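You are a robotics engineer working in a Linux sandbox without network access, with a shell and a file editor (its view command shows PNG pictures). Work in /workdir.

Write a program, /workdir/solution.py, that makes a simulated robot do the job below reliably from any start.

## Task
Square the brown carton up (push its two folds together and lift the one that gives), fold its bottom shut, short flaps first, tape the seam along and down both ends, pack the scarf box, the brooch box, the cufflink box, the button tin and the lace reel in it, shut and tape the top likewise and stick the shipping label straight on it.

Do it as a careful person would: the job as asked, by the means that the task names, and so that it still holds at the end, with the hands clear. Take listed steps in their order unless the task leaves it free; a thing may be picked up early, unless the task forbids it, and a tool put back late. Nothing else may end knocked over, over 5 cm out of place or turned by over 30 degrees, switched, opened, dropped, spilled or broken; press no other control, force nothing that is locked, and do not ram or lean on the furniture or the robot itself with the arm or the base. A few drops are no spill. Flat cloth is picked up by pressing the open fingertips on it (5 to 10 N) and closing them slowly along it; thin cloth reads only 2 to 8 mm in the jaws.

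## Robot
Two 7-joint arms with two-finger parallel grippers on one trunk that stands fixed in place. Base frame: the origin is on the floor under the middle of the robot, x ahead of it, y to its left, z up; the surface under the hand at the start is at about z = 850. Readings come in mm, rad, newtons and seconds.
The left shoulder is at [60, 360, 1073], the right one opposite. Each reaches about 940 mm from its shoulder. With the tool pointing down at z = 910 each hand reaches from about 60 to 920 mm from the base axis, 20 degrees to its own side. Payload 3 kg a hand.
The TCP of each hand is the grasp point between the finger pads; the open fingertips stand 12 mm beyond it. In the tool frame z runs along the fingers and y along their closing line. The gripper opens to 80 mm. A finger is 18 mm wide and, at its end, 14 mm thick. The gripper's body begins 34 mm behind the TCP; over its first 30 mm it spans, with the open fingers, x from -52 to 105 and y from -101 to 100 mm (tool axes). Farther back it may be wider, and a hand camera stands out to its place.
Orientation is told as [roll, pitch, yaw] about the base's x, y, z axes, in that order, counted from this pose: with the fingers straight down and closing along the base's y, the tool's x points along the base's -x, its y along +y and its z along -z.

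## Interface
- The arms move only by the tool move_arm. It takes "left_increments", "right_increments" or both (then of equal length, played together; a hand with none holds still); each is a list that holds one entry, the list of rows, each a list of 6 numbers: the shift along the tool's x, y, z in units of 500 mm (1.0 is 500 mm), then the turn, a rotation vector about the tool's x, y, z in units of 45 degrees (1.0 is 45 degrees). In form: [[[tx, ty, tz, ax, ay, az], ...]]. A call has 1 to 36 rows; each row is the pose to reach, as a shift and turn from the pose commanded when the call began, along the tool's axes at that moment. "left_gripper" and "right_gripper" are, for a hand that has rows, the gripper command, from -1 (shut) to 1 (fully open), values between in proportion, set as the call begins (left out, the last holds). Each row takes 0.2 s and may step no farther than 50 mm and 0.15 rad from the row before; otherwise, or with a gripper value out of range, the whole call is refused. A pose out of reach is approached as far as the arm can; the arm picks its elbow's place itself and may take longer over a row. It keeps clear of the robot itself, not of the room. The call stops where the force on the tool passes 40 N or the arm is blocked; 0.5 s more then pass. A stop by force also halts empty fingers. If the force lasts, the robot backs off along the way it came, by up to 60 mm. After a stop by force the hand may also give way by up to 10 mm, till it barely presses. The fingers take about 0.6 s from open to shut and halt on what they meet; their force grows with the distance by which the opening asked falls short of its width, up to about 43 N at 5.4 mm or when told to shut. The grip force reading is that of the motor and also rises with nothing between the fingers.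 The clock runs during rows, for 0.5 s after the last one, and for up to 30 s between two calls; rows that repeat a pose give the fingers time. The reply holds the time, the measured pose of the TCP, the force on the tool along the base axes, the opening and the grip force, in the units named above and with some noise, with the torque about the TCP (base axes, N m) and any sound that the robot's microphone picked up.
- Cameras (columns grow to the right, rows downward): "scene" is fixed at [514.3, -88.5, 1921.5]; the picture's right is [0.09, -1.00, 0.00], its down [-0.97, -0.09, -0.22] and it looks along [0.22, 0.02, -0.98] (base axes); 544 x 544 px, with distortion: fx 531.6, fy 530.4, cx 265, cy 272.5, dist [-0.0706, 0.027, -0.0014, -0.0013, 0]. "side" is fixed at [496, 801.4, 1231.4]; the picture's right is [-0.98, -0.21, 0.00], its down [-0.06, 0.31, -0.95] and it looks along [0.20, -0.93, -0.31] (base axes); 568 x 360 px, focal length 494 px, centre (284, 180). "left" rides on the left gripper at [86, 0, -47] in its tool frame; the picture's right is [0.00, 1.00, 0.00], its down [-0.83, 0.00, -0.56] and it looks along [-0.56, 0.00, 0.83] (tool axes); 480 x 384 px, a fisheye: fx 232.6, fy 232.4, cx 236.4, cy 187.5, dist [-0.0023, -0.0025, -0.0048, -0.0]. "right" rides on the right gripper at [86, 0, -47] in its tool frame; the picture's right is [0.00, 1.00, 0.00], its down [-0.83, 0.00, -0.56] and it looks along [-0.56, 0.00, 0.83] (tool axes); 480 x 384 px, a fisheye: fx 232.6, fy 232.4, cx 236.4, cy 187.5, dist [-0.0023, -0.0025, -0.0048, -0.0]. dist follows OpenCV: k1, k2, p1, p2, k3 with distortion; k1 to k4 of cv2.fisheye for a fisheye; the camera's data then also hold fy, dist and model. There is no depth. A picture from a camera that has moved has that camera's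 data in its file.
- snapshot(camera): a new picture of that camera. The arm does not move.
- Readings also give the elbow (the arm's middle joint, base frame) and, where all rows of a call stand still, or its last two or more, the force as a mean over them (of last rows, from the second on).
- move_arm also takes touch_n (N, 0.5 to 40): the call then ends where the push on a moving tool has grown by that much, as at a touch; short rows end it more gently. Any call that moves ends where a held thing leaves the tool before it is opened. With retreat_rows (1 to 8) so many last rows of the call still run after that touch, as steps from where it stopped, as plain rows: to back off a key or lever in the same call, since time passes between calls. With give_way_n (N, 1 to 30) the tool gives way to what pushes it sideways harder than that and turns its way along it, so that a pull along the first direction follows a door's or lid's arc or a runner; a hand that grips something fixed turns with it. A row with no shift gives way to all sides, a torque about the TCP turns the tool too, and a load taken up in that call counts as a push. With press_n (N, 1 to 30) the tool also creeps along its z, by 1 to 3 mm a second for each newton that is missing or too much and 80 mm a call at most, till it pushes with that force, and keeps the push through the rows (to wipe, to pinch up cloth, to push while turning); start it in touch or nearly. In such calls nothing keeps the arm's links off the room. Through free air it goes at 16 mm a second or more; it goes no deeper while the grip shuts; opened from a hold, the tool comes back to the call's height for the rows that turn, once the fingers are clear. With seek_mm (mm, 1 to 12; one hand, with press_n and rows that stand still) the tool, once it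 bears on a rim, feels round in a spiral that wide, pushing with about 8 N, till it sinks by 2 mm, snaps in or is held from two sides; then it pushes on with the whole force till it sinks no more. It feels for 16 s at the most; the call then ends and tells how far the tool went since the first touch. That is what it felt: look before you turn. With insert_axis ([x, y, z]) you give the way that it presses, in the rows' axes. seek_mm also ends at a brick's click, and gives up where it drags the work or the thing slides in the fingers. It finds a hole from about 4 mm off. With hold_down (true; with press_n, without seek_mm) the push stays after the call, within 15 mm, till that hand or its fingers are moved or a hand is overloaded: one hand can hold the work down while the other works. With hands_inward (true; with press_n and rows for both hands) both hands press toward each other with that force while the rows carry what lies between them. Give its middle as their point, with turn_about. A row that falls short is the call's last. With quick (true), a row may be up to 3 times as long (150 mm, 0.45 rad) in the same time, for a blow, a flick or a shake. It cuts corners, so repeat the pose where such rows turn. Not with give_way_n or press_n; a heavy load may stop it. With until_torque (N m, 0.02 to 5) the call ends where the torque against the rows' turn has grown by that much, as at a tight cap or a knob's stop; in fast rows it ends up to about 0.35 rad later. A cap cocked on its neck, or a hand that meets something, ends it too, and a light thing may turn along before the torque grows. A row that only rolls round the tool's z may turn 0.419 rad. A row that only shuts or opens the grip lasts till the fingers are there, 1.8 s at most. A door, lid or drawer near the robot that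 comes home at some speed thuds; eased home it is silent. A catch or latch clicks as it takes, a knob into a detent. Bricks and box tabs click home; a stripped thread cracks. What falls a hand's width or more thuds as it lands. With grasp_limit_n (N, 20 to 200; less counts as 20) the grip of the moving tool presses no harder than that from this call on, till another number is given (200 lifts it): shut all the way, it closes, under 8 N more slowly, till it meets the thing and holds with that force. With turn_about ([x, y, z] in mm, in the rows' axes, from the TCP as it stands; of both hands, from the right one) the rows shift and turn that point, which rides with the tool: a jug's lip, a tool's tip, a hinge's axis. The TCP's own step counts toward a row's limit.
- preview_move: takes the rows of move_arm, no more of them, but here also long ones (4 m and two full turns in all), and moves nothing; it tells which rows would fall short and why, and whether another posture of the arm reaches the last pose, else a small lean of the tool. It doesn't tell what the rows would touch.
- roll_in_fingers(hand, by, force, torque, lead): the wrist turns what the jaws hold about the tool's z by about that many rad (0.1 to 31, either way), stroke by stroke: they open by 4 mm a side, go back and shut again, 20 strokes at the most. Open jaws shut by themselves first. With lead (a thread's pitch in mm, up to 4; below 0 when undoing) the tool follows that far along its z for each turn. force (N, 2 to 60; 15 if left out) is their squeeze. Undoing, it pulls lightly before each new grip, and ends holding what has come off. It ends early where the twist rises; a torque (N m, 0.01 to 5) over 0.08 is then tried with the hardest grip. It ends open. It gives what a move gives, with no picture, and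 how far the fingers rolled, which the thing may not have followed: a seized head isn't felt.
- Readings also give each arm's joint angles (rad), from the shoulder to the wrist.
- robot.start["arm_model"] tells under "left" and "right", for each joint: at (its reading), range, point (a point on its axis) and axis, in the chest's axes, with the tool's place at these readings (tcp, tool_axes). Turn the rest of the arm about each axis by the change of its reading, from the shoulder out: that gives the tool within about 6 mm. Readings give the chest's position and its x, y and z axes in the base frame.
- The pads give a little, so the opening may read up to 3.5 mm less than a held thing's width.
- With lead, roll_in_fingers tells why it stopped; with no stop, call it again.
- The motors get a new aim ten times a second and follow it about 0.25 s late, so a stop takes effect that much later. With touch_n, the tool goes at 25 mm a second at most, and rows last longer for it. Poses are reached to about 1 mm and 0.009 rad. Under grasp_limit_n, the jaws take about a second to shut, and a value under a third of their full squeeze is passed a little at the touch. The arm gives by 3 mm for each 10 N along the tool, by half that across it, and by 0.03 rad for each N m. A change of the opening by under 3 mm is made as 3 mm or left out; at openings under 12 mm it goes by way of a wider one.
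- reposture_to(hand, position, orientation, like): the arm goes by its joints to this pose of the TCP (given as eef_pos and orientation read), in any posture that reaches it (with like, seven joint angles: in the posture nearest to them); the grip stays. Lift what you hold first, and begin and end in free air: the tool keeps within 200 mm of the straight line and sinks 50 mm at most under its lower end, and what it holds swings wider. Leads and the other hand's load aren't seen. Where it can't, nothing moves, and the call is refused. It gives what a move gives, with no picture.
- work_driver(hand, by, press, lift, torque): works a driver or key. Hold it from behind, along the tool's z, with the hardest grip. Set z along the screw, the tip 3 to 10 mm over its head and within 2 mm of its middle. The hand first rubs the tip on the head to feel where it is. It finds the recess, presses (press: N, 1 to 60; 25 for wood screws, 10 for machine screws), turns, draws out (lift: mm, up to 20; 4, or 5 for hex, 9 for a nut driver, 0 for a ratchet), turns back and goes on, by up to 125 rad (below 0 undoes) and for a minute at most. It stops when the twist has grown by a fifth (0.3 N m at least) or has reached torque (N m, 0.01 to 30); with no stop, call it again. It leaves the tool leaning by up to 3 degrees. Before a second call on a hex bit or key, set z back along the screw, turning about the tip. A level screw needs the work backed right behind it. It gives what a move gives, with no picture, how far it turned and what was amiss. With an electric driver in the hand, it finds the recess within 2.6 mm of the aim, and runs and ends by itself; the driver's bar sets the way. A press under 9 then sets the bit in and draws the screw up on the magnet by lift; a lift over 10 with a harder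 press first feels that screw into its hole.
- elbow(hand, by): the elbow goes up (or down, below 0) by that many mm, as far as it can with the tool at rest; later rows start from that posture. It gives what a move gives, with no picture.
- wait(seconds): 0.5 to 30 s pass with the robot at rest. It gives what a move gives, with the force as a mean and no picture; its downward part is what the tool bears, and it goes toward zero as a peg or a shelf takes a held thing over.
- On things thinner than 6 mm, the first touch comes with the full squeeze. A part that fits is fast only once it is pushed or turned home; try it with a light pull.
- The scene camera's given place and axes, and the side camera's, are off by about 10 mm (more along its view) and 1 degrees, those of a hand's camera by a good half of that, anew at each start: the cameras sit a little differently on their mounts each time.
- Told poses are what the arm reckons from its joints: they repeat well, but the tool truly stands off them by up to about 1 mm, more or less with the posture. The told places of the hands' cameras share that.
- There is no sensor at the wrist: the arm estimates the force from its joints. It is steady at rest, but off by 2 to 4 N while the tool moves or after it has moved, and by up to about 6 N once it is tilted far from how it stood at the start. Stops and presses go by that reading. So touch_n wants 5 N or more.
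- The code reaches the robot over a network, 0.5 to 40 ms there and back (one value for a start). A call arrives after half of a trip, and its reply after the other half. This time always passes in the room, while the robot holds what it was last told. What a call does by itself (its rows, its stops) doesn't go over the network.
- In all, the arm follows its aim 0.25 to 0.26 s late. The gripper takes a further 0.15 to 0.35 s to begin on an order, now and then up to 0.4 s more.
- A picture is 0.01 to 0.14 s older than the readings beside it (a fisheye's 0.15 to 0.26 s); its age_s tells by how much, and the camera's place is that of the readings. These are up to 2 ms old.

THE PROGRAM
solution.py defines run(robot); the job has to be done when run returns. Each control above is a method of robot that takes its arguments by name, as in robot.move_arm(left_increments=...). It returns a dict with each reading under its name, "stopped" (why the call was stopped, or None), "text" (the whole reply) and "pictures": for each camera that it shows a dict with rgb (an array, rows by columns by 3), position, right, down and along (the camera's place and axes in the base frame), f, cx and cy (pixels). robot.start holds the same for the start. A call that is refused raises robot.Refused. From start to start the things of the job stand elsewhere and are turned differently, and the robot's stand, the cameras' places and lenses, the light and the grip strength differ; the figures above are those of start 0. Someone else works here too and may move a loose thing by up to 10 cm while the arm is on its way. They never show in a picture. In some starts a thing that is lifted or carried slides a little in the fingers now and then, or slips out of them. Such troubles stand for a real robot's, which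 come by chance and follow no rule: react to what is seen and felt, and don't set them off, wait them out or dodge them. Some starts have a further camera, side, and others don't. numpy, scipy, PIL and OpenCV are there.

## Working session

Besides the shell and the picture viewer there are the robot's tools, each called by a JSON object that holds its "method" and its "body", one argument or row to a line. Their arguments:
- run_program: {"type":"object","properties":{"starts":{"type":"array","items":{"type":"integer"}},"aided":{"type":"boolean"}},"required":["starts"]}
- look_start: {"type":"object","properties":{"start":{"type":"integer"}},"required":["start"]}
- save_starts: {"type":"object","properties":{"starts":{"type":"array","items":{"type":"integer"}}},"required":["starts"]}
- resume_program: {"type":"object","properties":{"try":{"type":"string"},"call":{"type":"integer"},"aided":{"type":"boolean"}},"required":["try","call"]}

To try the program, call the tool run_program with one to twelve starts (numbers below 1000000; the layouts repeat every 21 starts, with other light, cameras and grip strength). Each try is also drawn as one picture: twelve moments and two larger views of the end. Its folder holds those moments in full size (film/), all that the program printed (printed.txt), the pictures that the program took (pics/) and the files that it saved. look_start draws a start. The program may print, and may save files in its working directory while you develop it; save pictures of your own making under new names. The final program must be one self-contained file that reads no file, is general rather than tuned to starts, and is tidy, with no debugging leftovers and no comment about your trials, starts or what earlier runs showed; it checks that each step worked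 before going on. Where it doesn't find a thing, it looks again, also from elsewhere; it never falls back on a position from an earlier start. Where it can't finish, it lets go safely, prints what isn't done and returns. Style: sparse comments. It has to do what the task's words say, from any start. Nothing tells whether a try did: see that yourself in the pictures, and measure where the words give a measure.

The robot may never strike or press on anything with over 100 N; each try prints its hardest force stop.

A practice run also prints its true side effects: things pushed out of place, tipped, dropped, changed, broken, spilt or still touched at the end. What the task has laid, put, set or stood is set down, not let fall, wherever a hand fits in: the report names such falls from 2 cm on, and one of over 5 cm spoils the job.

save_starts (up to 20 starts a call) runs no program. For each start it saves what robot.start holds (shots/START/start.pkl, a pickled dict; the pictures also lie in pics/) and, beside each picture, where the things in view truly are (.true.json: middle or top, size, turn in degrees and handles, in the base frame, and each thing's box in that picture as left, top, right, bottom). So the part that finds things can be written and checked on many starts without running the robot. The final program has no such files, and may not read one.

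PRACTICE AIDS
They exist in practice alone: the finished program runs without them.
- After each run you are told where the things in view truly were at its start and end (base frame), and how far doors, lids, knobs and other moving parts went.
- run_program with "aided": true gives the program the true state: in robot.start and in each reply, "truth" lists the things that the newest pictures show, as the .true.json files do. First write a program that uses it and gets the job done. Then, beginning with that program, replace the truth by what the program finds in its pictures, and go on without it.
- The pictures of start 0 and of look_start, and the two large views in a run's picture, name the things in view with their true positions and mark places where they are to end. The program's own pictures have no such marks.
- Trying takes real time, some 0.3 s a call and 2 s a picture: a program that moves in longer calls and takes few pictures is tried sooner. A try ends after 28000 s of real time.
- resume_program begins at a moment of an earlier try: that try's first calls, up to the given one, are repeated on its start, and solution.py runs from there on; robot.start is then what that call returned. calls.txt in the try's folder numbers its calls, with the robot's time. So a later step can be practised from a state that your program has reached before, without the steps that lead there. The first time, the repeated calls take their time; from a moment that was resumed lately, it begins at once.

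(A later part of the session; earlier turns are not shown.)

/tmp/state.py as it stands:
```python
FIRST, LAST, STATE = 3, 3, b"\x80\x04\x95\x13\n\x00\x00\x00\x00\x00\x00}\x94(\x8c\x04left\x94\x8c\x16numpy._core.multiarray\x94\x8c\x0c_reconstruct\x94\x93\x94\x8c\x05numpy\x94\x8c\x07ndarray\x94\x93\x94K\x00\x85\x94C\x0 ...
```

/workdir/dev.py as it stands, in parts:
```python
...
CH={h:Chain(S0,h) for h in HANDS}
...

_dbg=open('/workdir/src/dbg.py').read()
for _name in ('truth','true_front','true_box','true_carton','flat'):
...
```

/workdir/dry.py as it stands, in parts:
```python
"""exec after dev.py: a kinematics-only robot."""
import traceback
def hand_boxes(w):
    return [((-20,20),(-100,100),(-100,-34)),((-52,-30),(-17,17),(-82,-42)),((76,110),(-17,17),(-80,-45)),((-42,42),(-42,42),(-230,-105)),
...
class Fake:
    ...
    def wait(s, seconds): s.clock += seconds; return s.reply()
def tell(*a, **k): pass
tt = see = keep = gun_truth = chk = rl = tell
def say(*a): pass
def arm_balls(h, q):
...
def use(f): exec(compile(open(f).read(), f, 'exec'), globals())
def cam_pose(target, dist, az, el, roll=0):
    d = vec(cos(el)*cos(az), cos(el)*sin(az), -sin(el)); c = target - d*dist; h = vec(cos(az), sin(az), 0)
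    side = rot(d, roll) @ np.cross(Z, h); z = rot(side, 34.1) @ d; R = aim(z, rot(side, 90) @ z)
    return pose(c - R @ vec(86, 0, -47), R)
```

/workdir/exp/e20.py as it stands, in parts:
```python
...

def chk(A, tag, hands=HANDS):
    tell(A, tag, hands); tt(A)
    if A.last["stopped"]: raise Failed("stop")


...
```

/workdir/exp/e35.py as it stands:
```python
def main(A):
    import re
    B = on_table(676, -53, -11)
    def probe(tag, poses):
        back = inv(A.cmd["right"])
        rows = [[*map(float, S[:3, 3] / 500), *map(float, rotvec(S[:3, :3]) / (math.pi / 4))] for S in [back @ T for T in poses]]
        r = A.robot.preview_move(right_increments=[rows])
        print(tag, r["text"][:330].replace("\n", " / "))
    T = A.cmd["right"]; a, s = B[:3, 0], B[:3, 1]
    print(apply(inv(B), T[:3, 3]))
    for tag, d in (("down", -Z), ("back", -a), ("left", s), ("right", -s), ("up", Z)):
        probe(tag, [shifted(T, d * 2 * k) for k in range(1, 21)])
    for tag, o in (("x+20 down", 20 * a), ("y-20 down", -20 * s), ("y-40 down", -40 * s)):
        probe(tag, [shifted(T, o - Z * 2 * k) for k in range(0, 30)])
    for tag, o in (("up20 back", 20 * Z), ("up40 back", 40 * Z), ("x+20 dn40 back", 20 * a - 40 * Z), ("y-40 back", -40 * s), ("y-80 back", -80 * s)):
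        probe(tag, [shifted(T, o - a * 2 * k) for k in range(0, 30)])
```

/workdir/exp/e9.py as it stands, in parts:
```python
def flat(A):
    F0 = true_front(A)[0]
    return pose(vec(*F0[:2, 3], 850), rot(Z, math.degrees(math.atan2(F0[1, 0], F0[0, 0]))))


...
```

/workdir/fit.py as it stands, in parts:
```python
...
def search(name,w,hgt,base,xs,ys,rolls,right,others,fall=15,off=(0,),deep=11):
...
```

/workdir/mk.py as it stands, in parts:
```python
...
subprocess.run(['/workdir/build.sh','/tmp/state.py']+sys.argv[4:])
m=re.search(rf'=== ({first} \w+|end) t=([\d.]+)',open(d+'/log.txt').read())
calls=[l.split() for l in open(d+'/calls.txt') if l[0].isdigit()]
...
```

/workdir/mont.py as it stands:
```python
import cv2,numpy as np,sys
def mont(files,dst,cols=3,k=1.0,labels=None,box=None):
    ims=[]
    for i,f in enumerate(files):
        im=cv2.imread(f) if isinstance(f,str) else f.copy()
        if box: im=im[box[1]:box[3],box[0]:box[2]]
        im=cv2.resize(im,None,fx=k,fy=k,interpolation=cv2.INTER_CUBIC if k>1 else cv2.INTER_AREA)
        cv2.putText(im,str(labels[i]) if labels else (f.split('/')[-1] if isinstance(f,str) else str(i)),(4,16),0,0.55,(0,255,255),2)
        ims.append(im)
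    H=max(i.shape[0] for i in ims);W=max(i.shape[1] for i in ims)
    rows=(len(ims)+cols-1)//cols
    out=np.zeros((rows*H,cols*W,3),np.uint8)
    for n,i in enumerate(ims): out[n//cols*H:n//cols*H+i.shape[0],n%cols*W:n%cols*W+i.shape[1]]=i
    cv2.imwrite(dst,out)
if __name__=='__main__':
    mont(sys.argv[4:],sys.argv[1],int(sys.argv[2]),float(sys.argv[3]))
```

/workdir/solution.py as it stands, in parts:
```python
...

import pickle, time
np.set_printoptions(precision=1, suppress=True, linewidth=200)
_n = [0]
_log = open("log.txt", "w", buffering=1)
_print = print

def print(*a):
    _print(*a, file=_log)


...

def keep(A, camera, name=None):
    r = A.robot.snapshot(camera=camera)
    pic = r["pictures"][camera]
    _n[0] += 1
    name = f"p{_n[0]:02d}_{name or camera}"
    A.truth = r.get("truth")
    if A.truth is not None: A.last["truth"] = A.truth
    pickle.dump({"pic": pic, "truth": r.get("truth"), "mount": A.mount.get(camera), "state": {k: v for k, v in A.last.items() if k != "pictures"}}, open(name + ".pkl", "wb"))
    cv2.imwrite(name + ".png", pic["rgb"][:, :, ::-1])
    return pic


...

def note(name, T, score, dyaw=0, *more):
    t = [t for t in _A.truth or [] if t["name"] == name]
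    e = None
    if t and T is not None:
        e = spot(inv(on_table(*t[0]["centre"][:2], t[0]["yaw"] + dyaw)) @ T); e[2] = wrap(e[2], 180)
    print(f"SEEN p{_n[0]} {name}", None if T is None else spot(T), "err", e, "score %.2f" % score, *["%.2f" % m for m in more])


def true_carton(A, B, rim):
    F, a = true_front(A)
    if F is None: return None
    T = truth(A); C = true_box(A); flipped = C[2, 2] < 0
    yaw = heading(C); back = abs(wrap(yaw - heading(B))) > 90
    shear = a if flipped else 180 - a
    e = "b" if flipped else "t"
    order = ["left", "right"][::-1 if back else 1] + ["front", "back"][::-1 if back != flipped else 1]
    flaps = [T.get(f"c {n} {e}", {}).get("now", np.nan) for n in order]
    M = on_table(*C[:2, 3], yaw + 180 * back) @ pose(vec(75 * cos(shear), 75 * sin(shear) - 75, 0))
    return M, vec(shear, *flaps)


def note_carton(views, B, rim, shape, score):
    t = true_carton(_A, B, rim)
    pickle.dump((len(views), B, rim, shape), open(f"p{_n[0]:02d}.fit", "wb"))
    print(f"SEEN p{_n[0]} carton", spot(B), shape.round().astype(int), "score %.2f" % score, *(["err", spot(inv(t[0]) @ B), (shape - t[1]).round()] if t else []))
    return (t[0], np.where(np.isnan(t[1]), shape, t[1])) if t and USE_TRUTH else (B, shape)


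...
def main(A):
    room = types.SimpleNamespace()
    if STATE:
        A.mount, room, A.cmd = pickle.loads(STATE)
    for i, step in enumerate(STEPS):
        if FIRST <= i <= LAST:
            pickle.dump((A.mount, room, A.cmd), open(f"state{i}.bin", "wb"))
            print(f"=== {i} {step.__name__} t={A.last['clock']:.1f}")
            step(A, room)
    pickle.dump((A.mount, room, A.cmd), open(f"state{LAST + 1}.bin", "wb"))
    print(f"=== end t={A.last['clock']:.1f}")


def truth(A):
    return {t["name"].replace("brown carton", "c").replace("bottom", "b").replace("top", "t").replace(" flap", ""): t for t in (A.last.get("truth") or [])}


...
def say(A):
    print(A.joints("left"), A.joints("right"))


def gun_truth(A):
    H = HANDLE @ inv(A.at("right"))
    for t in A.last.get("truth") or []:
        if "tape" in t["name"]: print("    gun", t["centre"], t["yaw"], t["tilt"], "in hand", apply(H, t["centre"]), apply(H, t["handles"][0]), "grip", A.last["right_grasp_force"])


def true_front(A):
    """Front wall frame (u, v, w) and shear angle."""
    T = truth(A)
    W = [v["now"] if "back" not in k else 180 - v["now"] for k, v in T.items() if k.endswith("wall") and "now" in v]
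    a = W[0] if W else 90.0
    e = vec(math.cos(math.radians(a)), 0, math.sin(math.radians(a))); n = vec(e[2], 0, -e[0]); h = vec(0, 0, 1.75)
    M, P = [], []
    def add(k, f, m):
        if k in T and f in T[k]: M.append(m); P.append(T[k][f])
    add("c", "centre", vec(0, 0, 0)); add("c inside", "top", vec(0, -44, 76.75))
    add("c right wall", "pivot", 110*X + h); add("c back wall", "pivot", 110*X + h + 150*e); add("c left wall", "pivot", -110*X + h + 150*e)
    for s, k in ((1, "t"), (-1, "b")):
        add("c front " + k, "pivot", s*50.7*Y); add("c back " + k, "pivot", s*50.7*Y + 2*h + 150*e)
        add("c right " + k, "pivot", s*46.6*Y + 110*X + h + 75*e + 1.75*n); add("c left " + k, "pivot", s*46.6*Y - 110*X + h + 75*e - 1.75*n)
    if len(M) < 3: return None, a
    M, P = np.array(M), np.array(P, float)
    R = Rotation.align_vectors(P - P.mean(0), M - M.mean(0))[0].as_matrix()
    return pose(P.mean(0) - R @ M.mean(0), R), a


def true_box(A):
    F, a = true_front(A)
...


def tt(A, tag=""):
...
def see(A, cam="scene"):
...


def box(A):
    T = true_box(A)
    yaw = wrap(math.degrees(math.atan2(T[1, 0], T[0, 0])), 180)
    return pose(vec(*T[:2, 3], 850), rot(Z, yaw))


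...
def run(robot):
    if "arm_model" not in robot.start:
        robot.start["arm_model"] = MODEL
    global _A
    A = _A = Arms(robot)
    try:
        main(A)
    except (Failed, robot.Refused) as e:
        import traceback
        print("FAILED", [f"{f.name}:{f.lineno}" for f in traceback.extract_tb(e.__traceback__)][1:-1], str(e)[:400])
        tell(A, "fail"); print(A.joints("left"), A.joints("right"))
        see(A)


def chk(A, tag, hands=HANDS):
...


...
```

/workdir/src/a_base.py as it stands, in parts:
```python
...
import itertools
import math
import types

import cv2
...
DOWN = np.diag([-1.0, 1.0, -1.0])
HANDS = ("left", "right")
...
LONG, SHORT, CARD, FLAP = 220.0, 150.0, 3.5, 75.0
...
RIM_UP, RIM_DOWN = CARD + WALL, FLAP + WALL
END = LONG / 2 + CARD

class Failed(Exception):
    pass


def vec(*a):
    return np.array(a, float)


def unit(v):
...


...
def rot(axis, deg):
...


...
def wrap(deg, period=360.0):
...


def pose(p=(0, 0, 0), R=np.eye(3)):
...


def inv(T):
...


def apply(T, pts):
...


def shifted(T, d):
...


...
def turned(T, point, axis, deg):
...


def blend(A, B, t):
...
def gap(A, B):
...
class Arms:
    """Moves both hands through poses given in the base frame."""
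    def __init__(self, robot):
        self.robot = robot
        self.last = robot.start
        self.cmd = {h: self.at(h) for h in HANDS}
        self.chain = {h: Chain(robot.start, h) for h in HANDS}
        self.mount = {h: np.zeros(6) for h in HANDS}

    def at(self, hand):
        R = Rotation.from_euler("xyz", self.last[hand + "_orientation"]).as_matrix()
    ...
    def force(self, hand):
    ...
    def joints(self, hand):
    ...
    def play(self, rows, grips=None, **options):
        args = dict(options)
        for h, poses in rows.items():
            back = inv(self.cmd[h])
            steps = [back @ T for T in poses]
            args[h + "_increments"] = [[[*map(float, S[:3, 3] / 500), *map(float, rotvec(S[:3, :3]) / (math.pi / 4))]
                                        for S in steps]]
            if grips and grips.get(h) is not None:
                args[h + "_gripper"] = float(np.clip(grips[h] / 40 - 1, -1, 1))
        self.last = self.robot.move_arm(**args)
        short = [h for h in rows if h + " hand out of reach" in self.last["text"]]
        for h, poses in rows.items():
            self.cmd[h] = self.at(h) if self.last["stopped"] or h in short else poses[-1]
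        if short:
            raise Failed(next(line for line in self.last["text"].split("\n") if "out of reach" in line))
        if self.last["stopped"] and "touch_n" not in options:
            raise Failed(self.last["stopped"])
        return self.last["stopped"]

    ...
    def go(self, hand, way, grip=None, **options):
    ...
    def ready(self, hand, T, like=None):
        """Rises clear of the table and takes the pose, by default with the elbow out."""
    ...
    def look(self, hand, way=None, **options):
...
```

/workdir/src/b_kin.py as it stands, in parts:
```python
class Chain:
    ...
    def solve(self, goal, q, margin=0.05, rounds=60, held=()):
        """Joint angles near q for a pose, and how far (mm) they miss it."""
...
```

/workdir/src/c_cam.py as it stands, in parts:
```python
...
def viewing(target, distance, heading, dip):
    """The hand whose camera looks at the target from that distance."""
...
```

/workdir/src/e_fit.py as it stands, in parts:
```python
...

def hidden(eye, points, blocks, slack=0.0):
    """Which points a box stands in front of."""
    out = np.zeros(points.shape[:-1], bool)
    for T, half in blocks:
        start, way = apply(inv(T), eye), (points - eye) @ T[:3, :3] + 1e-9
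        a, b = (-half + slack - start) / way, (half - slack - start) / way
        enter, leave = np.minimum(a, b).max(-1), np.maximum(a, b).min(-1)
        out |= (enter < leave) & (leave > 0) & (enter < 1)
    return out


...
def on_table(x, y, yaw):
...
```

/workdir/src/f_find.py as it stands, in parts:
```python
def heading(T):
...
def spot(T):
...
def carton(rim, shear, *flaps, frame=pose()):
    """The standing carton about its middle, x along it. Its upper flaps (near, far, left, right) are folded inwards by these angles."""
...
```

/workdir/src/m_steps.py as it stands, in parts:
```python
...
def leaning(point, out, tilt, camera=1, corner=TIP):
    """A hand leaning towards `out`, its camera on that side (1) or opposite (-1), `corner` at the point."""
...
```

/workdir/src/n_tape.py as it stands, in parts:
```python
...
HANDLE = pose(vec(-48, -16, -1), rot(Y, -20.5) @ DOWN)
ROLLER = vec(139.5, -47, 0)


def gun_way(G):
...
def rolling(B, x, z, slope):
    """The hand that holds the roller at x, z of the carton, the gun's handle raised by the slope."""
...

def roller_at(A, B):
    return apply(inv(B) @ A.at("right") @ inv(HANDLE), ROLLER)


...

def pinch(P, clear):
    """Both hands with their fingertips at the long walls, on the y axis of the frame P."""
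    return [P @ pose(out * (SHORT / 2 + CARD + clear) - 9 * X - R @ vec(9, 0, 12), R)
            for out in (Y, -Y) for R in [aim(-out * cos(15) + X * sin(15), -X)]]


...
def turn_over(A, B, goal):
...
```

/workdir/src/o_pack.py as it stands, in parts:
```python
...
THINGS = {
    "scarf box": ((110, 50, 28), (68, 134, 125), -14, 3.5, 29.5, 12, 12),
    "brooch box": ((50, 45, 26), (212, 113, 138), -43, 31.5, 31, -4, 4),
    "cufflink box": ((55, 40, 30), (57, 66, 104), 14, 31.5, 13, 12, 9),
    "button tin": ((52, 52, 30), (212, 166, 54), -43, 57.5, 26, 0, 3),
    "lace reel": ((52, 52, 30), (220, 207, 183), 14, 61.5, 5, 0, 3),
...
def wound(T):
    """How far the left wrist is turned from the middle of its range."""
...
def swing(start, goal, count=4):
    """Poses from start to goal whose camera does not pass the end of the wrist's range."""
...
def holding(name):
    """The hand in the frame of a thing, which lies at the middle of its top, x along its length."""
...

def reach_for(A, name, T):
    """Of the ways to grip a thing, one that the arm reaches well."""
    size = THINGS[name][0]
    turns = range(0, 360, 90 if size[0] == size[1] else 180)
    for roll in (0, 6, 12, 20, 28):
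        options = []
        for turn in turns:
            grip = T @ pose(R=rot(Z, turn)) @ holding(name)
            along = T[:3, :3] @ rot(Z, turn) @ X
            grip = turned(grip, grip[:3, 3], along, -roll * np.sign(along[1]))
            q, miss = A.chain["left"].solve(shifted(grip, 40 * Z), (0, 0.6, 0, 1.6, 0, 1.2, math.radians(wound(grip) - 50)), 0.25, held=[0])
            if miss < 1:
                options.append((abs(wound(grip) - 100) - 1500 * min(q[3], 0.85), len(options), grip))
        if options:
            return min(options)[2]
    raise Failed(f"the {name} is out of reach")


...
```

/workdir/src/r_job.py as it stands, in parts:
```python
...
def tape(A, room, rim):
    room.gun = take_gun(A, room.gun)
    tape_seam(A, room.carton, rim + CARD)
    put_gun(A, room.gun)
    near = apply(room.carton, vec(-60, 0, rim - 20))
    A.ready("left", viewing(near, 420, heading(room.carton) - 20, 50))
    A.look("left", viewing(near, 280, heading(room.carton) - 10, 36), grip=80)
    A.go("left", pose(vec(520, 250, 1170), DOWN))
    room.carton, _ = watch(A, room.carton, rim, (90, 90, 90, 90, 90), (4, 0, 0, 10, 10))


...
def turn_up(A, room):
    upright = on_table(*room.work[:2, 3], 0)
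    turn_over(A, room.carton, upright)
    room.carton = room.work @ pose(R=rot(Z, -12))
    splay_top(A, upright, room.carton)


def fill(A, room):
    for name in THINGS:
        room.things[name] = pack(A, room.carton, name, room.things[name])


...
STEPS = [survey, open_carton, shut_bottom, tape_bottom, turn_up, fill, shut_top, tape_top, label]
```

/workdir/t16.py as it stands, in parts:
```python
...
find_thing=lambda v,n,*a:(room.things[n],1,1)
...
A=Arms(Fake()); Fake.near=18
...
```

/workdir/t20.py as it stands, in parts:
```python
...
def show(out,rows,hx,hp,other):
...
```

```bash
cd /workdir && cp -r src src_ctx9 && python3 - <<'E'
import re,glob
for f in sorted(glob.glob('src/[m-r]_*.py')):
    s=open(f).read()
    s=re.sub(r'; (chk|rl|keep|say)\(A[^\n]*','',s)
    s=re.sub(r'\n +(chk|note|say|keep)\([^\n]*','',s)
    s=re.sub(r'\n +(F, shear = note_tube|B, shape = note_carton)\([^\n]*','',s)
    s=re.sub(r'\n +print\("edge"[^\n]*','',s)
    open(f,'w').write(s)
E
grep -n "chk\|note\|keep\|say(" src/[a-r]_*.py
python3 - <<'E'
s=open('/workdir/src/dbg.py').read()
a=s.index('def cam_pose'); b=s.index('def keep')
s=s[:a]+s[b:]
a=s.index('def note(name'); b=s.index('def true_carton')
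s=s[:a]+s[b:]
a=s.index('def note_carton'); b=s.index('def main')
s=s[:a]+'''def err(name, T, dyaw=0):
    t = [t for t in _A.truth or [] if t["name"] == name]
    if not t or T is None: return None
    e = spot(inv(on_table(*t[0]["centre"][:2], t[0]["yaw"] + dyaw)) @ T); e[2] = wrap(e[2], 180)
    return e


def spy(name, show):
    f = globals()[name]

    def g(*a, **k):
        t0 = time.process_time()
        r = f(*a, **k)
        try: print(f"SEEN p{_n[0]} {name[5:]}", *show(a, r), "cpu %.1f" % (time.process_time() - t0))
        except Exception as e: print("SEEN", name, "?", repr(e))
        return r
    globals()[name] = g


def show_carton(a, r):
    t = true_carton(_A, r[0], a[2])
    pickle.dump((len(a[0]), r[0], a[2], r[1]), open(f"p{_n[0]:02d}.fit", "wb"))
    return [spot(r[0]), r[1].round().astype(int), "score %.2f" % r[2], *(["err", spot(inv(t[0]) @ r[0]), (r[1] - t[1]).round()] if t else [])]


def show_tube(a, r):
    F0, s = true_front(_A)
    return [spot(r[0]), "%.0f score %.2f" % r[1:], *(["err", spot(inv(flat(_A)) @ r[0]), round(r[1] - s)] if F0 is not None else [])]


spy("find_carton", show_carton)
spy("find_tube", show_tube)
spy("find_edge", lambda a, r: ["%.0f score %.2f" % r])
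spy("find_mat", lambda a, r: [r[0][:, :2].round().ravel(), "score %.2f" % r[1]])
spy("find_flat", lambda a, r: [spot(r[0]), "err", err("brown carton", r[0]), "score %.2f" % r[1]])
spy("find_gun", lambda a, r: [spot(r[0]), "err", err("red tape gun", r[0]), "score %.2f" % r[1]])
spy("find_label", lambda a, r: [spot(r[0]), "err", err("shipping label", r[0], 90), "score %.2f" % r[1]])
spy("find_thing", lambda a, r: [a[1], None if r[0] is None else spot(r[0]), "err", err(a[1], r[0]), "score %.2f %.2f" % r[1:]])


class Spy:
    """Logs every call of the robot."""

    def __init__(self, robot):
        self.robot, self.n = robot, 0

    def __getattr__(self, name):
        f = getattr(self.robot, name)
        if name in ("start", "Refused"): return f

        def g(**k):
            self.n += 1
            frames = [fr for fr in traceback.extract_stack() if fr.filename == traceback.extract_stack()[-1].filename]
            where = [fr for fr in frames if fr.name not in ("g", "play", "move", "go", "grip", "look", "ready", "reposture", "keep", "by_flaps", "roll", "<listcomp>", "<lambda>", "set_elbow")][-1]
            r = f(**k)
            if name != "snapshot": log_reply(self.n, where, name, k, r)
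            return r
        return g


def log_reply(n, where, name, k, r):
    s = f"#{n} {r['clock']:.0f}s {where.name}:{where.lineno}" + ("" if name == "move_arm" else " " + name)
    for h in HANDS:
        F = np.array(r[h + "_force"])
        if h + "_increments" in k or k.get("hand") == h or np.linalg.norm(F) > 6:
            s += f" |{h[0]} {np.round(r[h + '_eef_pos']).astype(int)} F{F.round().astype(int)} w{r[h + '_grip_width']:.1f}"
            if h + "_gripper" in k and r[h + "_grasp_force"] > 3: s += f" g{r[h + '_grasp_force']:.0f}"
            if name != "move_arm": s += f" q{np.array(r[h + '_joint angles'])}"
    for line in r["text"].split("\\n"):
        if not line.startswith(("stops so far", "clock", "left_", "right_", "chest", "right joints", "left joints")): s += " // " + line[:130]
    if r.get("truth"): s += " ::" + brief(types.SimpleNamespace(last=r))
    print(re.sub(r"\\[ +", "[", re.sub(" +", " ", s)))
    _log2.write(json.dumps({"n": n, "where": f"{where.name}:{where.lineno}", **{a: b for a, b in r.items() if a != "pictures"}}, default=lambda x: np.asarray(x).tolist()) + "\\n")


def brief(A):
    T = truth(A); B = true_box(A)
    s = f" W{true_front(A)[1]:.0f}"
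    for e in "bt":
        v = [f"{T[f'c {n} {e}']['now']:.0f}" if f"c {n} {e}" in T else "-" for n in ("left", "right", "front", "back")]
        if set(v) - {"-", "90"}: s += f" {e}[" + " ".join(v) + "]"
    if B is not None:
        s += f" at {B[:3,3].round().astype(int)} {math.degrees(math.atan2(B[1,0],B[0,0])):.0f}"
        if abs(B[2, 2]) < 0.9995: s += f" v{(B[:3,2]*100).round().astype(int)}"
    return s


'''+s[b:]
s=s.replace('import pickle, time','import pickle, time, traceback, re, json').replace('_print = print','_log2 = open("replies.txt", "w", buffering=1)\n_print = print')
s=s.replace('''    if STATE:
        A.mount, room, A.cmd = pickle.loads(STATE)
    for i, step in enumerate(STEPS):
        if FIRST <= i <= LAST:''','''    first = FIRST if A.last["clock"] > 1 else 0
    if first:
        A.mount, room, A.cmd = pickle.loads(STATE)
    for i, step in enumerate(STEPS):
        if first <= i <= LAST:''')
s=s.replace('A = _A = Arms(robot)','A = _A = Arms(Spy(robot))\n    A.truth = None').replace('        import traceback\n','')
s=s.replace('''        tell(A, "fail"); print(A.joints("left"), A.joints("right"))
        see(A)''','''        print(A.joints("left"), A.joints("right"))
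        for cam in ("left", "right", "scene"): keep(A, cam)
        A.robot.wait(seconds=0.5)''')
a=s.index('def tell('); b=s.index('def say(')
s=s[:a]+s[b:]
a=s.index('def gun_truth('); b=s.index('def true_front(')
s=s[:a]+s[b:]
a=s.index('def tt('); b=s.index('def box(')
s=s[:a]+s[b:]
s=s[:s.index('\n\ndef chk(')]
open('/workdir/src/dbg.py','w').write(s)
E
cat > lg.py <<'E'
"""lg.py RUN [-a] [from to] : short (or whole) log of the runs that match."""
import sys,re,glob
a=sys.argv[1:]; full='-a' in a; a=[x for x in a if x!='-a']
for d in sorted(glob.glob(f'/workdir/runs/{a[0]}*')):
    print('#####',d.split('/')[-1])
    L=open(d+'/log.txt').read().split('\n'); n=0
    fail=next((i for i,l in enumerate(L) if l.startswith('FAILED')),None)
    for i,l in enumerate(L):
        m=re.match(r'#(\d+)',l)
        if m: n=int(m.group(1))
        if len(a)==2 and not re.search(a[1],l): continue
        if len(a)>2 and not int(a[1])<=n<=int(a[2]): continue
        if m and not full and len(a)==1:
            F=[abs(int(x)) for f in re.findall(r'F\[([^\]]*)\]',l) for x in f.split()]
            if not ('//' in re.sub(r'// heard: (rip|snap|, )+','',l) or max(F+[0])>19 or (fail and fail-4<=i)): continue
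        print(re.sub(r'\[ +','[',re.sub(' +',' ',l))[:260])
E
```

```text
src/c_cam.py:35:    return (d / np.linalg.norm(d, axis=1, keepdims=True)).reshape(*px.shape[:-1], 3)
src/d_cal.py:41:        marks = np.sqrt(marks[use] / marks[use].sum(1, keepdims=True))
src/f_find.py:15:    shade = off.mean(2, keepdims=True)
```

```bash
cd /workdir && python3 - <<'E'
s=open('src/a_base.py').read()
s=s.replace("import math\n","import math\nimport re\n")
s=s.replace('''        self.mount = {h: np.zeros(6) for h in HANDS}
''','''        self.mount = {h: np.zeros(6) for h in HANDS}
        self.rips = 0
''')
s=s.replace('''        short = [h for h in rows''','''        self.rips += len(re.findall(r"\\brip\\b", self.last["text"]))
        short = [h for h in rows''')
s=s.replace('''class Failed(Exception):
    pass
''','''class Failed(Exception):
    pass


def require(condition, otherwise):
    if not condition:
        raise Failed(otherwise)
''')
open('src/a_base.py','w').write(s)

s=open('src/n_tape.py').read()
a=s.index('def roller_at'); b=s.index('def pinch')
s=s[:a]+'''def roll(A, B, top, way, **options):
    """Takes the roller through (x, height over the top, slope). Returns how often the tape was heard to rip off the roll."""
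    before = A.rips
    A.go("right", [rolling(B, x, top + z, slope) for x, z, slope in way], **options)
    return A.rips - before


def up_far_end(A, B, top):
    """The gun yields in the jaws under this sideways push, so the hand keeps closing in."""
    for push in (8, 11, 14):
        roll(A, B, top, [(END + 35, 0, 85), (END + 30, -TAIL, 85)], step=15)
        roll(A, B, top, [(END + 5, -TAIL, 85)], step=4, hold=1)
        wall = apply(inv(B) @ A.at("right") @ inv(HANDLE), ROLLER)[0] - push
        if roll(A, B, top, [(wall, -TAIL, 85), (wall - 2, -30, 85), (wall - 4, -3, 82)], step=4) >= 1 + (push == 8):
            return wall - 4
    raise Failed("no tape sticks to the far end")


def down_near_end(A, B, top):
    """With the gun nearly level the push runs through the jaws."""
    for push in (1, 3, 5):
        before = A.rips
        roll(A, B, top, [(-END - 21, -12, 12)], step=10, hold=2)
        free = A.force("right")
        for wall in np.arange(-END - 14, -END + 7, 2.5):
            roll(A, B, top, [(wall, -12, 12)], step=4, hold=2)
            if (free - A.force("right")) @ B[:3, 0] > 4:
                break
        roll(A, B, top, [(wall + push, -14, 12), (wall + push + 2, -TAIL - 2, 12)], step=4, hold=1)
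        roll(A, B, top, [(wall - 14, -TAIL - 2, 12)], step=7)
        if A.rips - before >= 1 + (push == 1):
            return
    raise Failed("no tape sticks to the near end")


def tape_seam(A, B, top):
    ahead, side = B[:3, 0], B[:3, 1]

    def aside(z):
        return leaning(apply(B, vec(-10, 64, top + z)), side, 38, corner=vec(9, 0, 12))

    here, over = A.cmd["right"], rolling(B, END + 40, top + 40, 80)
    A.go("right", [shifted(here, vec(-60, 0, 200)), shifted(blend(here, over, 0.5), vec(-40, -60, 150)), shifted(over, vec(-30, -80, 0)), over], step=25, turn=0.1)
    A.go("left", shifted(A.cmd["left"], -3.5 * Z), step=4)
    wall = up_far_end(A, B, top)
    roll(A, B, top, [(wall + 1, 5, 78), (wall - 6, 8.5, 74)], step=3)
    roll(A, B, top, [(25, 8.3, 68)], step=7)
    here = A.cmd["left"]
    upright = leaning(apply(B, vec(-115, 130, top + 35)), unit(side / 2 - ahead), 22)
    A.go("left", [shifted(here, 20 * Z - 20 * ahead), shifted(here, 30 * Z - 30 * ahead + 60 * side), upright,
                  shifted(aside(30), 50 * side), aside(20)], step=20, grip=80)
    A.go("left", aside(-7), step=5)
    roll(A, B, top, [(-40, 8, 66), (-END - 2, 7.5, 64)], step=7)
    roll(A, B, top, [(-END - 14, 7, 54), (-END - 22, 0, 36)], step=12, turn=0.08)
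    down_near_end(A, B, top)
    A.go("right", [shifted(rolling(B, -END - 60, top - 20, 40), -80 * side), shifted(rolling(B, -END - 50, top + 60, 60), -200 * side)], step=20)
    A.go("left", aside(60), step=15)


'''+s[b:]
s=s.replace("ROLLER = vec(139.5, -47, 0)\n","ROLLER = vec(139.5, -47, 0)\nTAIL = 55\n")
open('src/n_tape.py','w').write(s)

s=open('src/e_fit.py').read()
s=s.replace('''def hidden(eye''','''def clearance(poses, width, blocks):
    """How near a hand at these poses comes to the boxes."""
    parts = [((-20, 20), (-100, 100), (-100, -34)), ((-52, -30), (-17, 17), (-82, -42)), ((76, 110), (-17, 17), (-80, -45)),
             ((-38, 38), (-38, 38), (-230, -105)), ((-9, 9), (-width / 2 - 18, -width / 2), (-34, 12)), ((-9, 9), (width / 2, width / 2 + 18), (-34, 12))]
    cloud = np.vstack([np.stack(np.meshgrid(*[np.linspace(a, b, round((b - a) / 16) + 2) for a, b in part]), -1).reshape(-1, 3) for part in parts])
    points = np.vstack([apply(T, cloud) for T in poses])
    return min(np.linalg.norm(np.maximum(np.abs(apply(inv(F), points)) - half, 0), axis=1).min() for F, half in blocks)


def hidden(eye''')
open('src/e_fit.py','w').write(s)

s=open('src/o_pack.py').read()
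a=s.index('def reach_for')
s=s[:a]+'''def raised(grip, height):
    """Over a grip, and away from the carton."""
    return shifted(grip, vec(0, 0.4 * max(0, height - 35), height))


def reach_for(A, name, T, blocks):
    """Of the ways to grip a thing, one that the arm reaches well and that keeps the hand off the other things."""
    size = THINGS[name][0]
    options = []
    for roll, turn in itertools.product((0, 6, 12, 20, 28), range(0, 360, 20 if size[0] == size[1] else 180)):
        grip = T @ pose(R=rot(Z, turn)) @ holding(name)
        along = T[:3, :3] @ rot(Z, turn) @ X
        grip = turned(grip, grip[:3, 3], along, -roll * np.sign(along[1]))
        room = clearance([raised(grip, h) for h in (0, 35, 70, 110)], size[1] + 22, blocks)
        options.append((abs(wound(grip) - 100) + 60 * roll + 250 * max(0, 12 - room), len(options), grip))
    best = math.inf, None
    for cost, _, grip in sorted(options):
        if cost < best[0]:
            q, miss = A.chain["left"].solve(raised(grip, 40), (0, 0.6, 0, 1.6, 0, 1.2, math.radians(wound(grip) - 50)), 0.25, held=[0])
            if miss < 1:
                best = min(best, (cost + 1500 * max(0, 0.85 - q[3]), grip), key=lambda b: b[0])
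    require(best[1] is not None, f"the {name} is out of reach")
    return best[1]


def pack(A, B, name, things):
    size, _, y, base, _, _, drop = THINGS[name]
    blocks = [(B @ F, half) for F, half in carton(RIM_UP, 90, 0, 0, -34, -50)[1]]
    blocks += [(things[n] @ pose(-16 * Z), vec(*THINGS[n][0]) / 2) for n in things if n != name]
    home = vec(630, 220, B[2, 3] + 225)
    grip = reach_for(A, name, things[name], blocks)
    back, out = pose(home, A.cmd["left"][:3, :3]), pose(home, grip[:3, :3])
    T, score, share = find_thing([A.look("left", [back, *swing(back, out), raised(grip, 110), raised(grip, 70)], grip=80)], name, things[name][:2, 3], 120)
    first, grip = A.cmd["left"], reach_for(A, name, T, blocks)
    out = pose(home, grip[:3, :3])
    if gap(first, grip)[1] > 0.2:
        A.go("left", swing(raised(first, 80), raised(grip, 150)))
    A.go("left", [raised(grip, 70), raised(grip, 40)], grip=size[1] + 22)
    A.go("left", grip, step=15, hold=1)
    A.grip("left", 0, grasp_limit_n=20)
    place = B @ pose(vec(0, y, base + size[2] + drop), rot(Z, -90)) @ holding(name)
    above = shifted(place, (home[2] - place[2, 3]) * Z)
    A.go("left", [raised(grip, 35), raised(grip, 110), out, *swing(out, pose(home, place[:3, :3])), above])
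    A.go("left", shifted(place, 25 * Z), step=20)
    A.go("left", place, step=6, hold=1)
    A.grip("left", size[1] + 14)
    A.go("left", [shifted(place, 30 * Z), above], step=20)
    del things[name]
'''
open('src/o_pack.py','w').write(s)

s=open('src/r_job.py').read()
s=s.replace("room.things[name] = pack(A, room.carton, name, room.things[name])","pack(A, room.carton, name, room.things)")
s=s.replace('''    upright = on_table(*room.work[:2, 3], 0)
    turn_over(A, room.carton, upright)
    room.carton = room.work @ pose(R=rot(Z, -12))
''','''    upright = on_table(*room.work[:2, 3], 0)
    turn_over(A, room.carton, upright)
    room.carton = on_table(room.work[0, 3], np.clip(room.mat[:, 1].min() - 180, -95, -40), -20)
''')
s=s.replace('''    near = apply(room.carton, vec(-60, 0, rim - 20))
    A.ready("left", viewing(near, 420, heading(room.carton) - 20, 50))
    A.look("left", viewing(near, 280, heading(room.carton) - 10, 36), grip=80)
    A.go("left", pose(vec(520, 250, 1170), DOWN))
''','''    A.ready("left", pose(vec(520, 250, 1170), DOWN))
''')
open('src/r_job.py','w').write(s)
E
sed -i 's/^note=.*//; s/^note_tube=.*//; s/^def say.*//' t16.py
python3 - <<'E'
s=open('/workdir/t16.py').read()
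s=s.replace("    return r\nFake.move_arm=mv","    r['text']='rip rip'\n    return r\nFake.move_arm=mv")
open('/workdir/t16.py','w').write(s)
E
time python3 t16.py 1 551 -543
```

```text
[700.   -83.15 -90.  ] [676.   -53.15 -11.  ]
== open_carton 6.9 1
== shut_bottom 102.49999999999999 33
  ~~ arms 16 right j6/hand row 3/3 fold_short:183:A.move(*both(a), step=5, turn=0.08)
  ~~ arms 13 right j6/hand row 2/2 fold_short:183:A.move(*both(a), step=5, turn=0.08)
  ~~ arms 11 right j6/hand row 1/1 fold_short:183:A.move(*both(a), step=5, turn=0.08)
  ~~ arms 9 right j6/hand row 2/5 fold_short:183:A.move(*both(a), step=5, turn=0.08)
  ~~ arms 16 right j6/hand row 1/4 fold_short:183:A.move(*both(a), step=5, turn=0.08)
== tape_bottom 200.4 88
  !! right miss 0 q4 2.61 j5 0.06 [ 370.    7. 1087.] [ 0.2 -0.5  0.6  2.8  2.8  0.8 -0.9] roll:55:A.go("right", [rolling(B, x, top + z, slope) for x, z, slope
  !! right miss 0 q4 2.78 j5 0.04 [ 383.    5. 1042.] [ 0.2 -0.4  0.6  2.8  2.8  0.9 -1. ] roll:55:A.go("right", [rolling(B, x, top + z, slope) for x, z, slope
== turn_up 302.9000000000003 133
== fill 360.4000000000005 154
  !! left miss 0 q4 0.91 j7 0.05 [ 681.  -81. 1075.] [ 0.2  0.9  0.8  0.9 -0.5  1.5  2. ] pack:75:A.go("left", [raised(grip, 35), raised(grip, 110), out, *swi
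  !! left miss 0 q4 0.97 j7 0.02 [681. -81. 962.] [ 0.1  0.9  0.8  1.1 -0.5  1.2  2.1] pack:76:A.go("left", shifted(place, 25 * Z), step=20)
  !! left miss 0 q4 1.15 j7 0.02 [681. -81. 937.] [ 0.1  1.   0.7  1.2 -0.5  1.2  2.1] pack:77:A.go("left", place, step=6, hold=1)
  !! left miss 0 q4 1.17 j7 0.02 [681. -81. 937.] [ 0.1  1.   0.7  1.2 -0.5  1.2  2.1] pack:78:A.grip("left", size[1] + 14)
  !! left miss 0 q4 0.91 j7 0.02 [ 681.  -81. 1075.] [ 0.2  0.9  0.8  0.9 -0.5  1.5  2. ] pack:79:A.go("left", [shifted(place, 30 * Z), above], step=20)
== shut_top 484.4000000000005 202
  !! left miss 0 q4 0.88 j7 0.02 [ 620.  -81. 1160.] [ 0.2  0.6  0.8  1.1 -0.4  1.5  2.1] retake_top:240:A.ready("left", high, A.chain["left"].elbow_out(high, WIDE))
  ~~ arms 17 right j6/hand row 1/1 fold_short:183:A.move(*both(a), step=5, turn=0.08)
  ~~ arms 11 right j6/hand row 2/5 fold_short:183:A.move(*both(a), step=5, turn=0.08)
  ~~ arms 8 right j6/hand row 8/8 fold_flaps:222:A.go("right", [press(-12, 42, 15), press(-3, 27, 15)], step=
  ~~ arms 18 left j7/j6 row 7/10 fold_flaps:225:A.go("left", [corner(B, rim, 20), corner(B, rim, 42)], turn=
== tape_top 596.3000000000004 263
  !! right miss 0 q4 2.67 j5 0.02 [ 370.    7. 1016.] [ 1.7 -0.4 -1.   2.8  2.8  0.9 -1.5] roll:55:A.go("right", [rolling(B, x, top + z, slope) for x, z, slope
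  !! right miss 0 q4 2.78 j5 0.03 [ 377.    6. 1016.] [ 1.7 -0.4 -1.   2.8  2.8  0.9 -1.5] roll:55:A.go("right", [rolling(B, x, top + z, slope) for x, z, slope
  !! right miss 0 q4 2.77 j5 0.05 [ 380.    5. 1016.] [ 1.7 -0.4 -1.   2.8  2.8  0.9 -1.5] roll:55:A.go("right", [rolling(B, x, top + z, slope) for x, z, slope
  !! right miss 0 q4 2.77 j5 0.05 [ 382.    5. 1016.] [ 1.7 -0.4 -1.   2.8  2.8  0.9 -1.5] roll:55:A.go("right", [rolling(B, x, top + z, slope) for x, z, slope
  !! right miss 0 q4 2.77 j5 0.05 [383.   5. 971.] [ 1.9 -0.1 -1.1  2.8  2.8  1.1 -1.4] roll:55:A.go("right", [rolling(B, x, top + z, slope) for x, z, slope
  !! right miss 0 q4 2.37 j5 0.05 [ 412. -205. 1196.] [ 1.5 -1.2 -1.   2.4  2.8 -0.5 -1.1] tape_seam:107:A.go("right", [shifted(rolling(B, -END - 60, top - 20, 40), 
  !! right miss 255 q4 1.59 j3 0.02 [ 657. -493.  893.] [ 2.6 -0.7 -2.7  1.6  2.8 -0.6 -3.2] put_gun:38:A.go("right", [shifted(blend(here, over, 0.5), vec(0, -40, 7
  !! right miss 11 q4 1.57 j5 0.02 [ 657. -493.  878.] [ 2.6 -0.7 -2.8  1.6  2.8 -0.6 -3.2] put_gun:39:A.go("right", way[0] @ HANDLE, step=4, hold=1)
  !! right miss 7 q4 1.57 j5 0.02 [ 657. -493.  878.] [ 2.6 -0.7 -2.8  1.6  2.8 -0.6 -3.2] put_gun:40:A.grip("right", 45)
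  !! right miss 12 q4 1.58 j5 0.02 [ 657. -493.  893.] [ 2.6 -0.7 -2.7  1.6  2.8 -0.6 -3.2] put_gun:41:A.go("right", shifted(way[0] @ HANDLE, 15 * Z), step=8)
  !! right miss 108 q4 1.62 j3 0.02 [ 657. -493.  902.] [ 2.7 -0.6 -2.8  1.7  2.8 -0.6 -3.1] drag_gun:17:A.go("right", way[0] @ DRAG, step=15, hold=1)
  !! right miss 108 q4 1.69 j3 0.02 [ 657. -493.  902.] [ 2.7 -0.6 -2.8  1.7  2.8 -0.6 -3.1] drag_gun:18:A.grip("right", 0)
  !! right miss 135 q4 1.52 j3 0.02 [ 703. -559.  903.] [ 2.7 -0.7 -2.8  1.5  2.8 -0.6 -3.2] drag_gun:19:A.go("right", [shifted(G @ DRAG, Z) for G in way[1:]], step=
  !! right miss 135 q4 1.52 j3 0.02 [ 703. -559.  903.] [ 2.7 -0.7 -2.8  1.5  2.8 -0.6 -3.2] drag_gun:20:A.grip("right", 45)
  !! right miss 162 q4 1.54 j3 0.02 [ 703. -559. 1002.] [ 2.7 -0.5 -2.8  1.6  2.8 -0.6 -3.2] put_gun:43:A.go("right", shifted(G @ DRAG, 100 * Z), step=20)
  !! right miss 197 q4 1.62 j1 0.02 [ 616. -136. 1137.] [ 2.8 -0.2 -2.5  1.8  2.8 -0.6 -3.6] watch:150:return see_carton([A.look("right", [shifted(here, max(0, T[2
== label 699.5000000000003 309
  !! right miss 205 q4 1.84 j1 0.02 [ 616. -136. 1160.] [ 2.8 -0.1 -2.5  1.8  2.8 -0.6 -3.6] reach_out:10:A.ready("right", high, A.chain["right"].solve(work, (0, 0.6,
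real	0m9.332s
user	0m9.384s
sys	0m0.080s
```

```bash
cd /workdir && python3 - <<'E'
exec(open('dev.py').read())
c=CH['right']; print(c.low,c.high)
for top in (RIM_UP+CARD,):
  for x,y,yaw in ((670,-40,-11),(670,-40,-5),(670,-90,-11),(670,-90,-5),(700,-40,-5)):
    B=on_table(x,y,yaw)
    for slope in (12,20,28,35):
        s=''
        for z in (-12,-57):
            T=rolling(B,-END-10,top+z,slope)
            for q1 in (-0.3,0.2,0.7):
                lo,hi=c.low.copy(),c.high.copy(); c.low[4]=-9;c.high[4]=9
                q,e=c.solve(T,(q1,-0.4,0.5,2.7,2.6,0.9,-0.9),held=[0],rounds=100); c.low,c.high=lo,hi
                s+=f' | {e:.0f} q4 {q[3]:.2f} q5 {q[4]:.2f} q6 {q[5]:.1f}'
        print(x,y,yaw,slope,s)
E
```

```text
[-2.86 -1.73 -2.86  0.47 -2.86 -0.58 -3.65] [2.86 1.73 2.86 3.04 2.86 3.12 2.08]
670 -40 -11 12  | 0 q4 2.80 q5 2.95 q6 1.1 | 0 q4 2.79 q5 2.90 q6 1.0 | 0 q4 2.78 q5 2.88 q6 1.0 | 0 q4 2.79 q5 2.92 q6 1.1 | 0 q4 2.79 q5 2.90 q6 1.1 | 0 q4 2.79 q5 2.89 q6 1.1
670 -40 -11 20  | 0 q4 2.77 q5 2.83 q6 1.0 | 0 q4 2.74 q5 2.80 q6 0.9 | 0 q4 2.73 q5 2.80 q6 0.8 | 0 q4 2.77 q5 2.86 q6 1.0 | 0 q4 2.75 q5 2.83 q6 1.0 | 0 q4 2.75 q5 2.83 q6 1.0
670 -40 -11 28  | 0 q4 2.73 q5 2.68 q6 0.9 | 0 q4 2.69 q5 2.67 q6 0.8 | 0 q4 2.67 q5 2.69 q6 0.7 | 0 q4 2.73 q5 2.74 q6 1.0 | 0 q4 2.71 q5 2.73 q6 0.9 | 0 q4 2.70 q5 2.73 q6 0.8
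670 -40 -11 35  | 0 q4 2.68 q5 2.53 q6 0.9 | 0 q4 2.64 q5 2.54 q6 0.7 | 0 q4 2.62 q5 2.56 q6 0.6 | 0 q4 2.69 q5 2.62 q6 0.9 | 0 q4 2.66 q5 2.61 q6 0.8 | 0 q4 2.65 q5 2.62 q6 0.7
670 -40 -5 12  | 0 q4 2.89 q5 2.75 q6 1.2 | 0 q4 2.87 q5 2.66 q6 1.1 | 0 q4 2.85 q5 2.63 q6 1.0 | 0 q4 2.87 q5 2.70 q6 1.2 | 0 q4 2.86 q5 2.66 q6 1.2 | 0 q4 2.85 q5 2.65 q6 1.1
670 -40 -5 20  | 0 q4 2.86 q5 2.64 q6 1.1 | 0 q4 2.82 q5 2.57 q6 1.0 | 0 q4 2.80 q5 2.55 q6 0.9 | 0 q4 2.85 q5 2.65 q6 1.2 | 0 q4 2.83 q5 2.60 q6 1.1 | 0 q4 2.81 q5 2.58 q6 1.0
670 -40 -5 28  | 0 q4 2.81 q5 2.50 q6 1.1 | 0 q4 2.77 q5 2.44 q6 0.9 | 0 q4 2.74 q5 2.44 q6 0.8 | 0 q4 2.80 q5 2.54 q6 1.1 | 0 q4 2.78 q5 2.50 q6 1.0 | 0 q4 2.76 q5 2.49 q6 0.9
670 -40 -5 35  | 0 q4 2.75 q5 2.36 q6 1.1 | 0 q4 2.71 q5 2.31 q6 0.8 | 0 q4 2.69 q5 2.31 q6 0.7 | 0 q4 2.76 q5 2.42 q6 1.0 | 0 q4 2.73 q5 2.39 q6 0.9 | 0 q4 2.71 q5 2.38 q6 0.8
670 -90 -11 12  | 0 q4 2.93 q5 2.88 q6 1.2 | 0 q4 2.90 q5 2.78 q6 1.0 | 0 q4 2.89 q5 2.75 q6 1.0 | 0 q4 2.91 q5 2.83 q6 1.2 | 0 q4 2.90 q5 2.78 q6 1.2 | 0 q4 2.89 q5 2.76 q6 1.1
670 -90 -11 20  | 0 q4 2.90 q5 2.75 q6 1.1 | 0 q4 2.86 q5 2.67 q6 0.9 | 0 q4 2.84 q5 2.66 q6 0.8 | 0 q4 2.89 q5 2.77 q6 1.1 | 0 q4 2.87 q5 2.71 q6 1.0 | 0 q4 2.86 q5 2.69 q6 1.0
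670 -90 -11 28  | 0 q4 2.85 q5 2.58 q6 1.1 | 0 q4 2.81 q5 2.54 q6 0.8 | 0 q4 2.78 q5 2.55 q6 0.7 | 0 q4 2.85 q5 2.64 q6 1.1 | 0 q4 2.82 q5 2.60 q6 0.9 | 0 q4 2.80 q5 2.59 q6 0.8
670 -90 -11 35  | 0 q4 2.80 q5 2.44 q6 1.0 | 0 q4 2.75 q5 2.40 q6 0.8 | 0 q4 2.72 q5 2.42 q6 0.6 | 0 q4 2.81 q5 2.51 q6 1.0 | 0 q4 2.77 q5 2.48 q6 0.9 | 0 q4 2.75 q5 2.48 q6 0.8
670 -90 -5 12  | 4 q4 2.99 q5 2.61 q6 1.3 | 0 q4 2.97 q5 2.51 q6 1.1 | 0 q4 2.95 q5 2.47 q6 1.0 | 0 q4 2.97 q5 2.58 q6 1.3 | 0 q4 2.95 q5 2.52 q6 1.2 | 0 q4 2.94 q5 2.49 q6 1.2
670 -90 -5 20  | 0 q4 2.97 q5 2.52 q6 1.3 | 0 q4 2.92 q5 2.42 q6 1.0 | 0 q4 2.90 q5 2.39 q6 0.9 | 0 q4 2.95 q5 2.52 q6 1.2 | 0 q4 2.92 q5 2.45 q6 1.1 | 0 q4 2.91 q5 2.42 q6 1.0
670 -90 -5 28  | 0 q4 2.91 q5 2.38 q6 1.2 | 0 q4 2.87 q5 2.30 q6 1.0 | 0 q4 2.84 q5 2.28 q6 0.8 | 0 q4 2.90 q5 2.42 q6 1.2 | 0 q4 2.87 q5 2.35 q6 1.0 | 0 q4 2.85 q5 2.33 q6 0.9
670 -90 -5 35  | 0 q4 2.85 q5 2.25 q6 1.2 | 0 q4 2.81 q5 2.18 q6 0.9 | 0 q4 2.78 q5 2.16 q6 0.7 | 0 q4 2.85 q5 2.30 q6 1.2 | 0 q4 2.82 q5 2.25 q6 1.0 | 0 q4 2.80 q5 2.23 q6 0.8
700 -40 -5 12  | 0 q4 2.81 q5 2.63 q6 1.2 | 0 q4 2.79 q5 2.58 q6 1.1 | 0 q4 2.78 q5 2.56 q6 1.0 | 0 q4 2.79 q5 2.60 q6 1.2 | 0 q4 2.78 q5 2.59 q6 1.2 | 0 q4 2.78 q5 2.58 q6 1.1
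700 -40 -5 20  | 0 q4 2.78 q5 2.54 q6 1.1 | 0 q4 2.75 q5 2.50 q6 1.0 | 0 q4 2.73 q5 2.48 q6 0.9 | 0 q4 2.76 q5 2.55 q6 1.1 | 0 q4 2.75 q5 2.53 q6 1.0 | 0 q4 2.74 q5 2.52 q6 1.0
700 -40 -5 28  | 0 q4 2.72 q5 2.42 q6 1.0 | 0 q4 2.69 q5 2.38 q6 0.9 | 0 q4 2.67 q5 2.37 q6 0.8 | 0 q4 2.72 q5 2.46 q6 1.0 | 0 q4 2.70 q5 2.43 q6 1.0 | 0 q4 2.69 q5 2.42 q6 0.9
700 -40 -5 35  | 0 q4 2.67 q5 2.30 q6 1.0 | 0 q4 2.64 q5 2.26 q6 0.8 | 0 q4 2.62 q5 2.25 q6 0.7 | 0 q4 2.67 q5 2.35 q6 1.0 | 0 q4 2.65 q5 2.33 q6 0.9 | 0 q4 2.64 q5 2.32 q6 0.8
```

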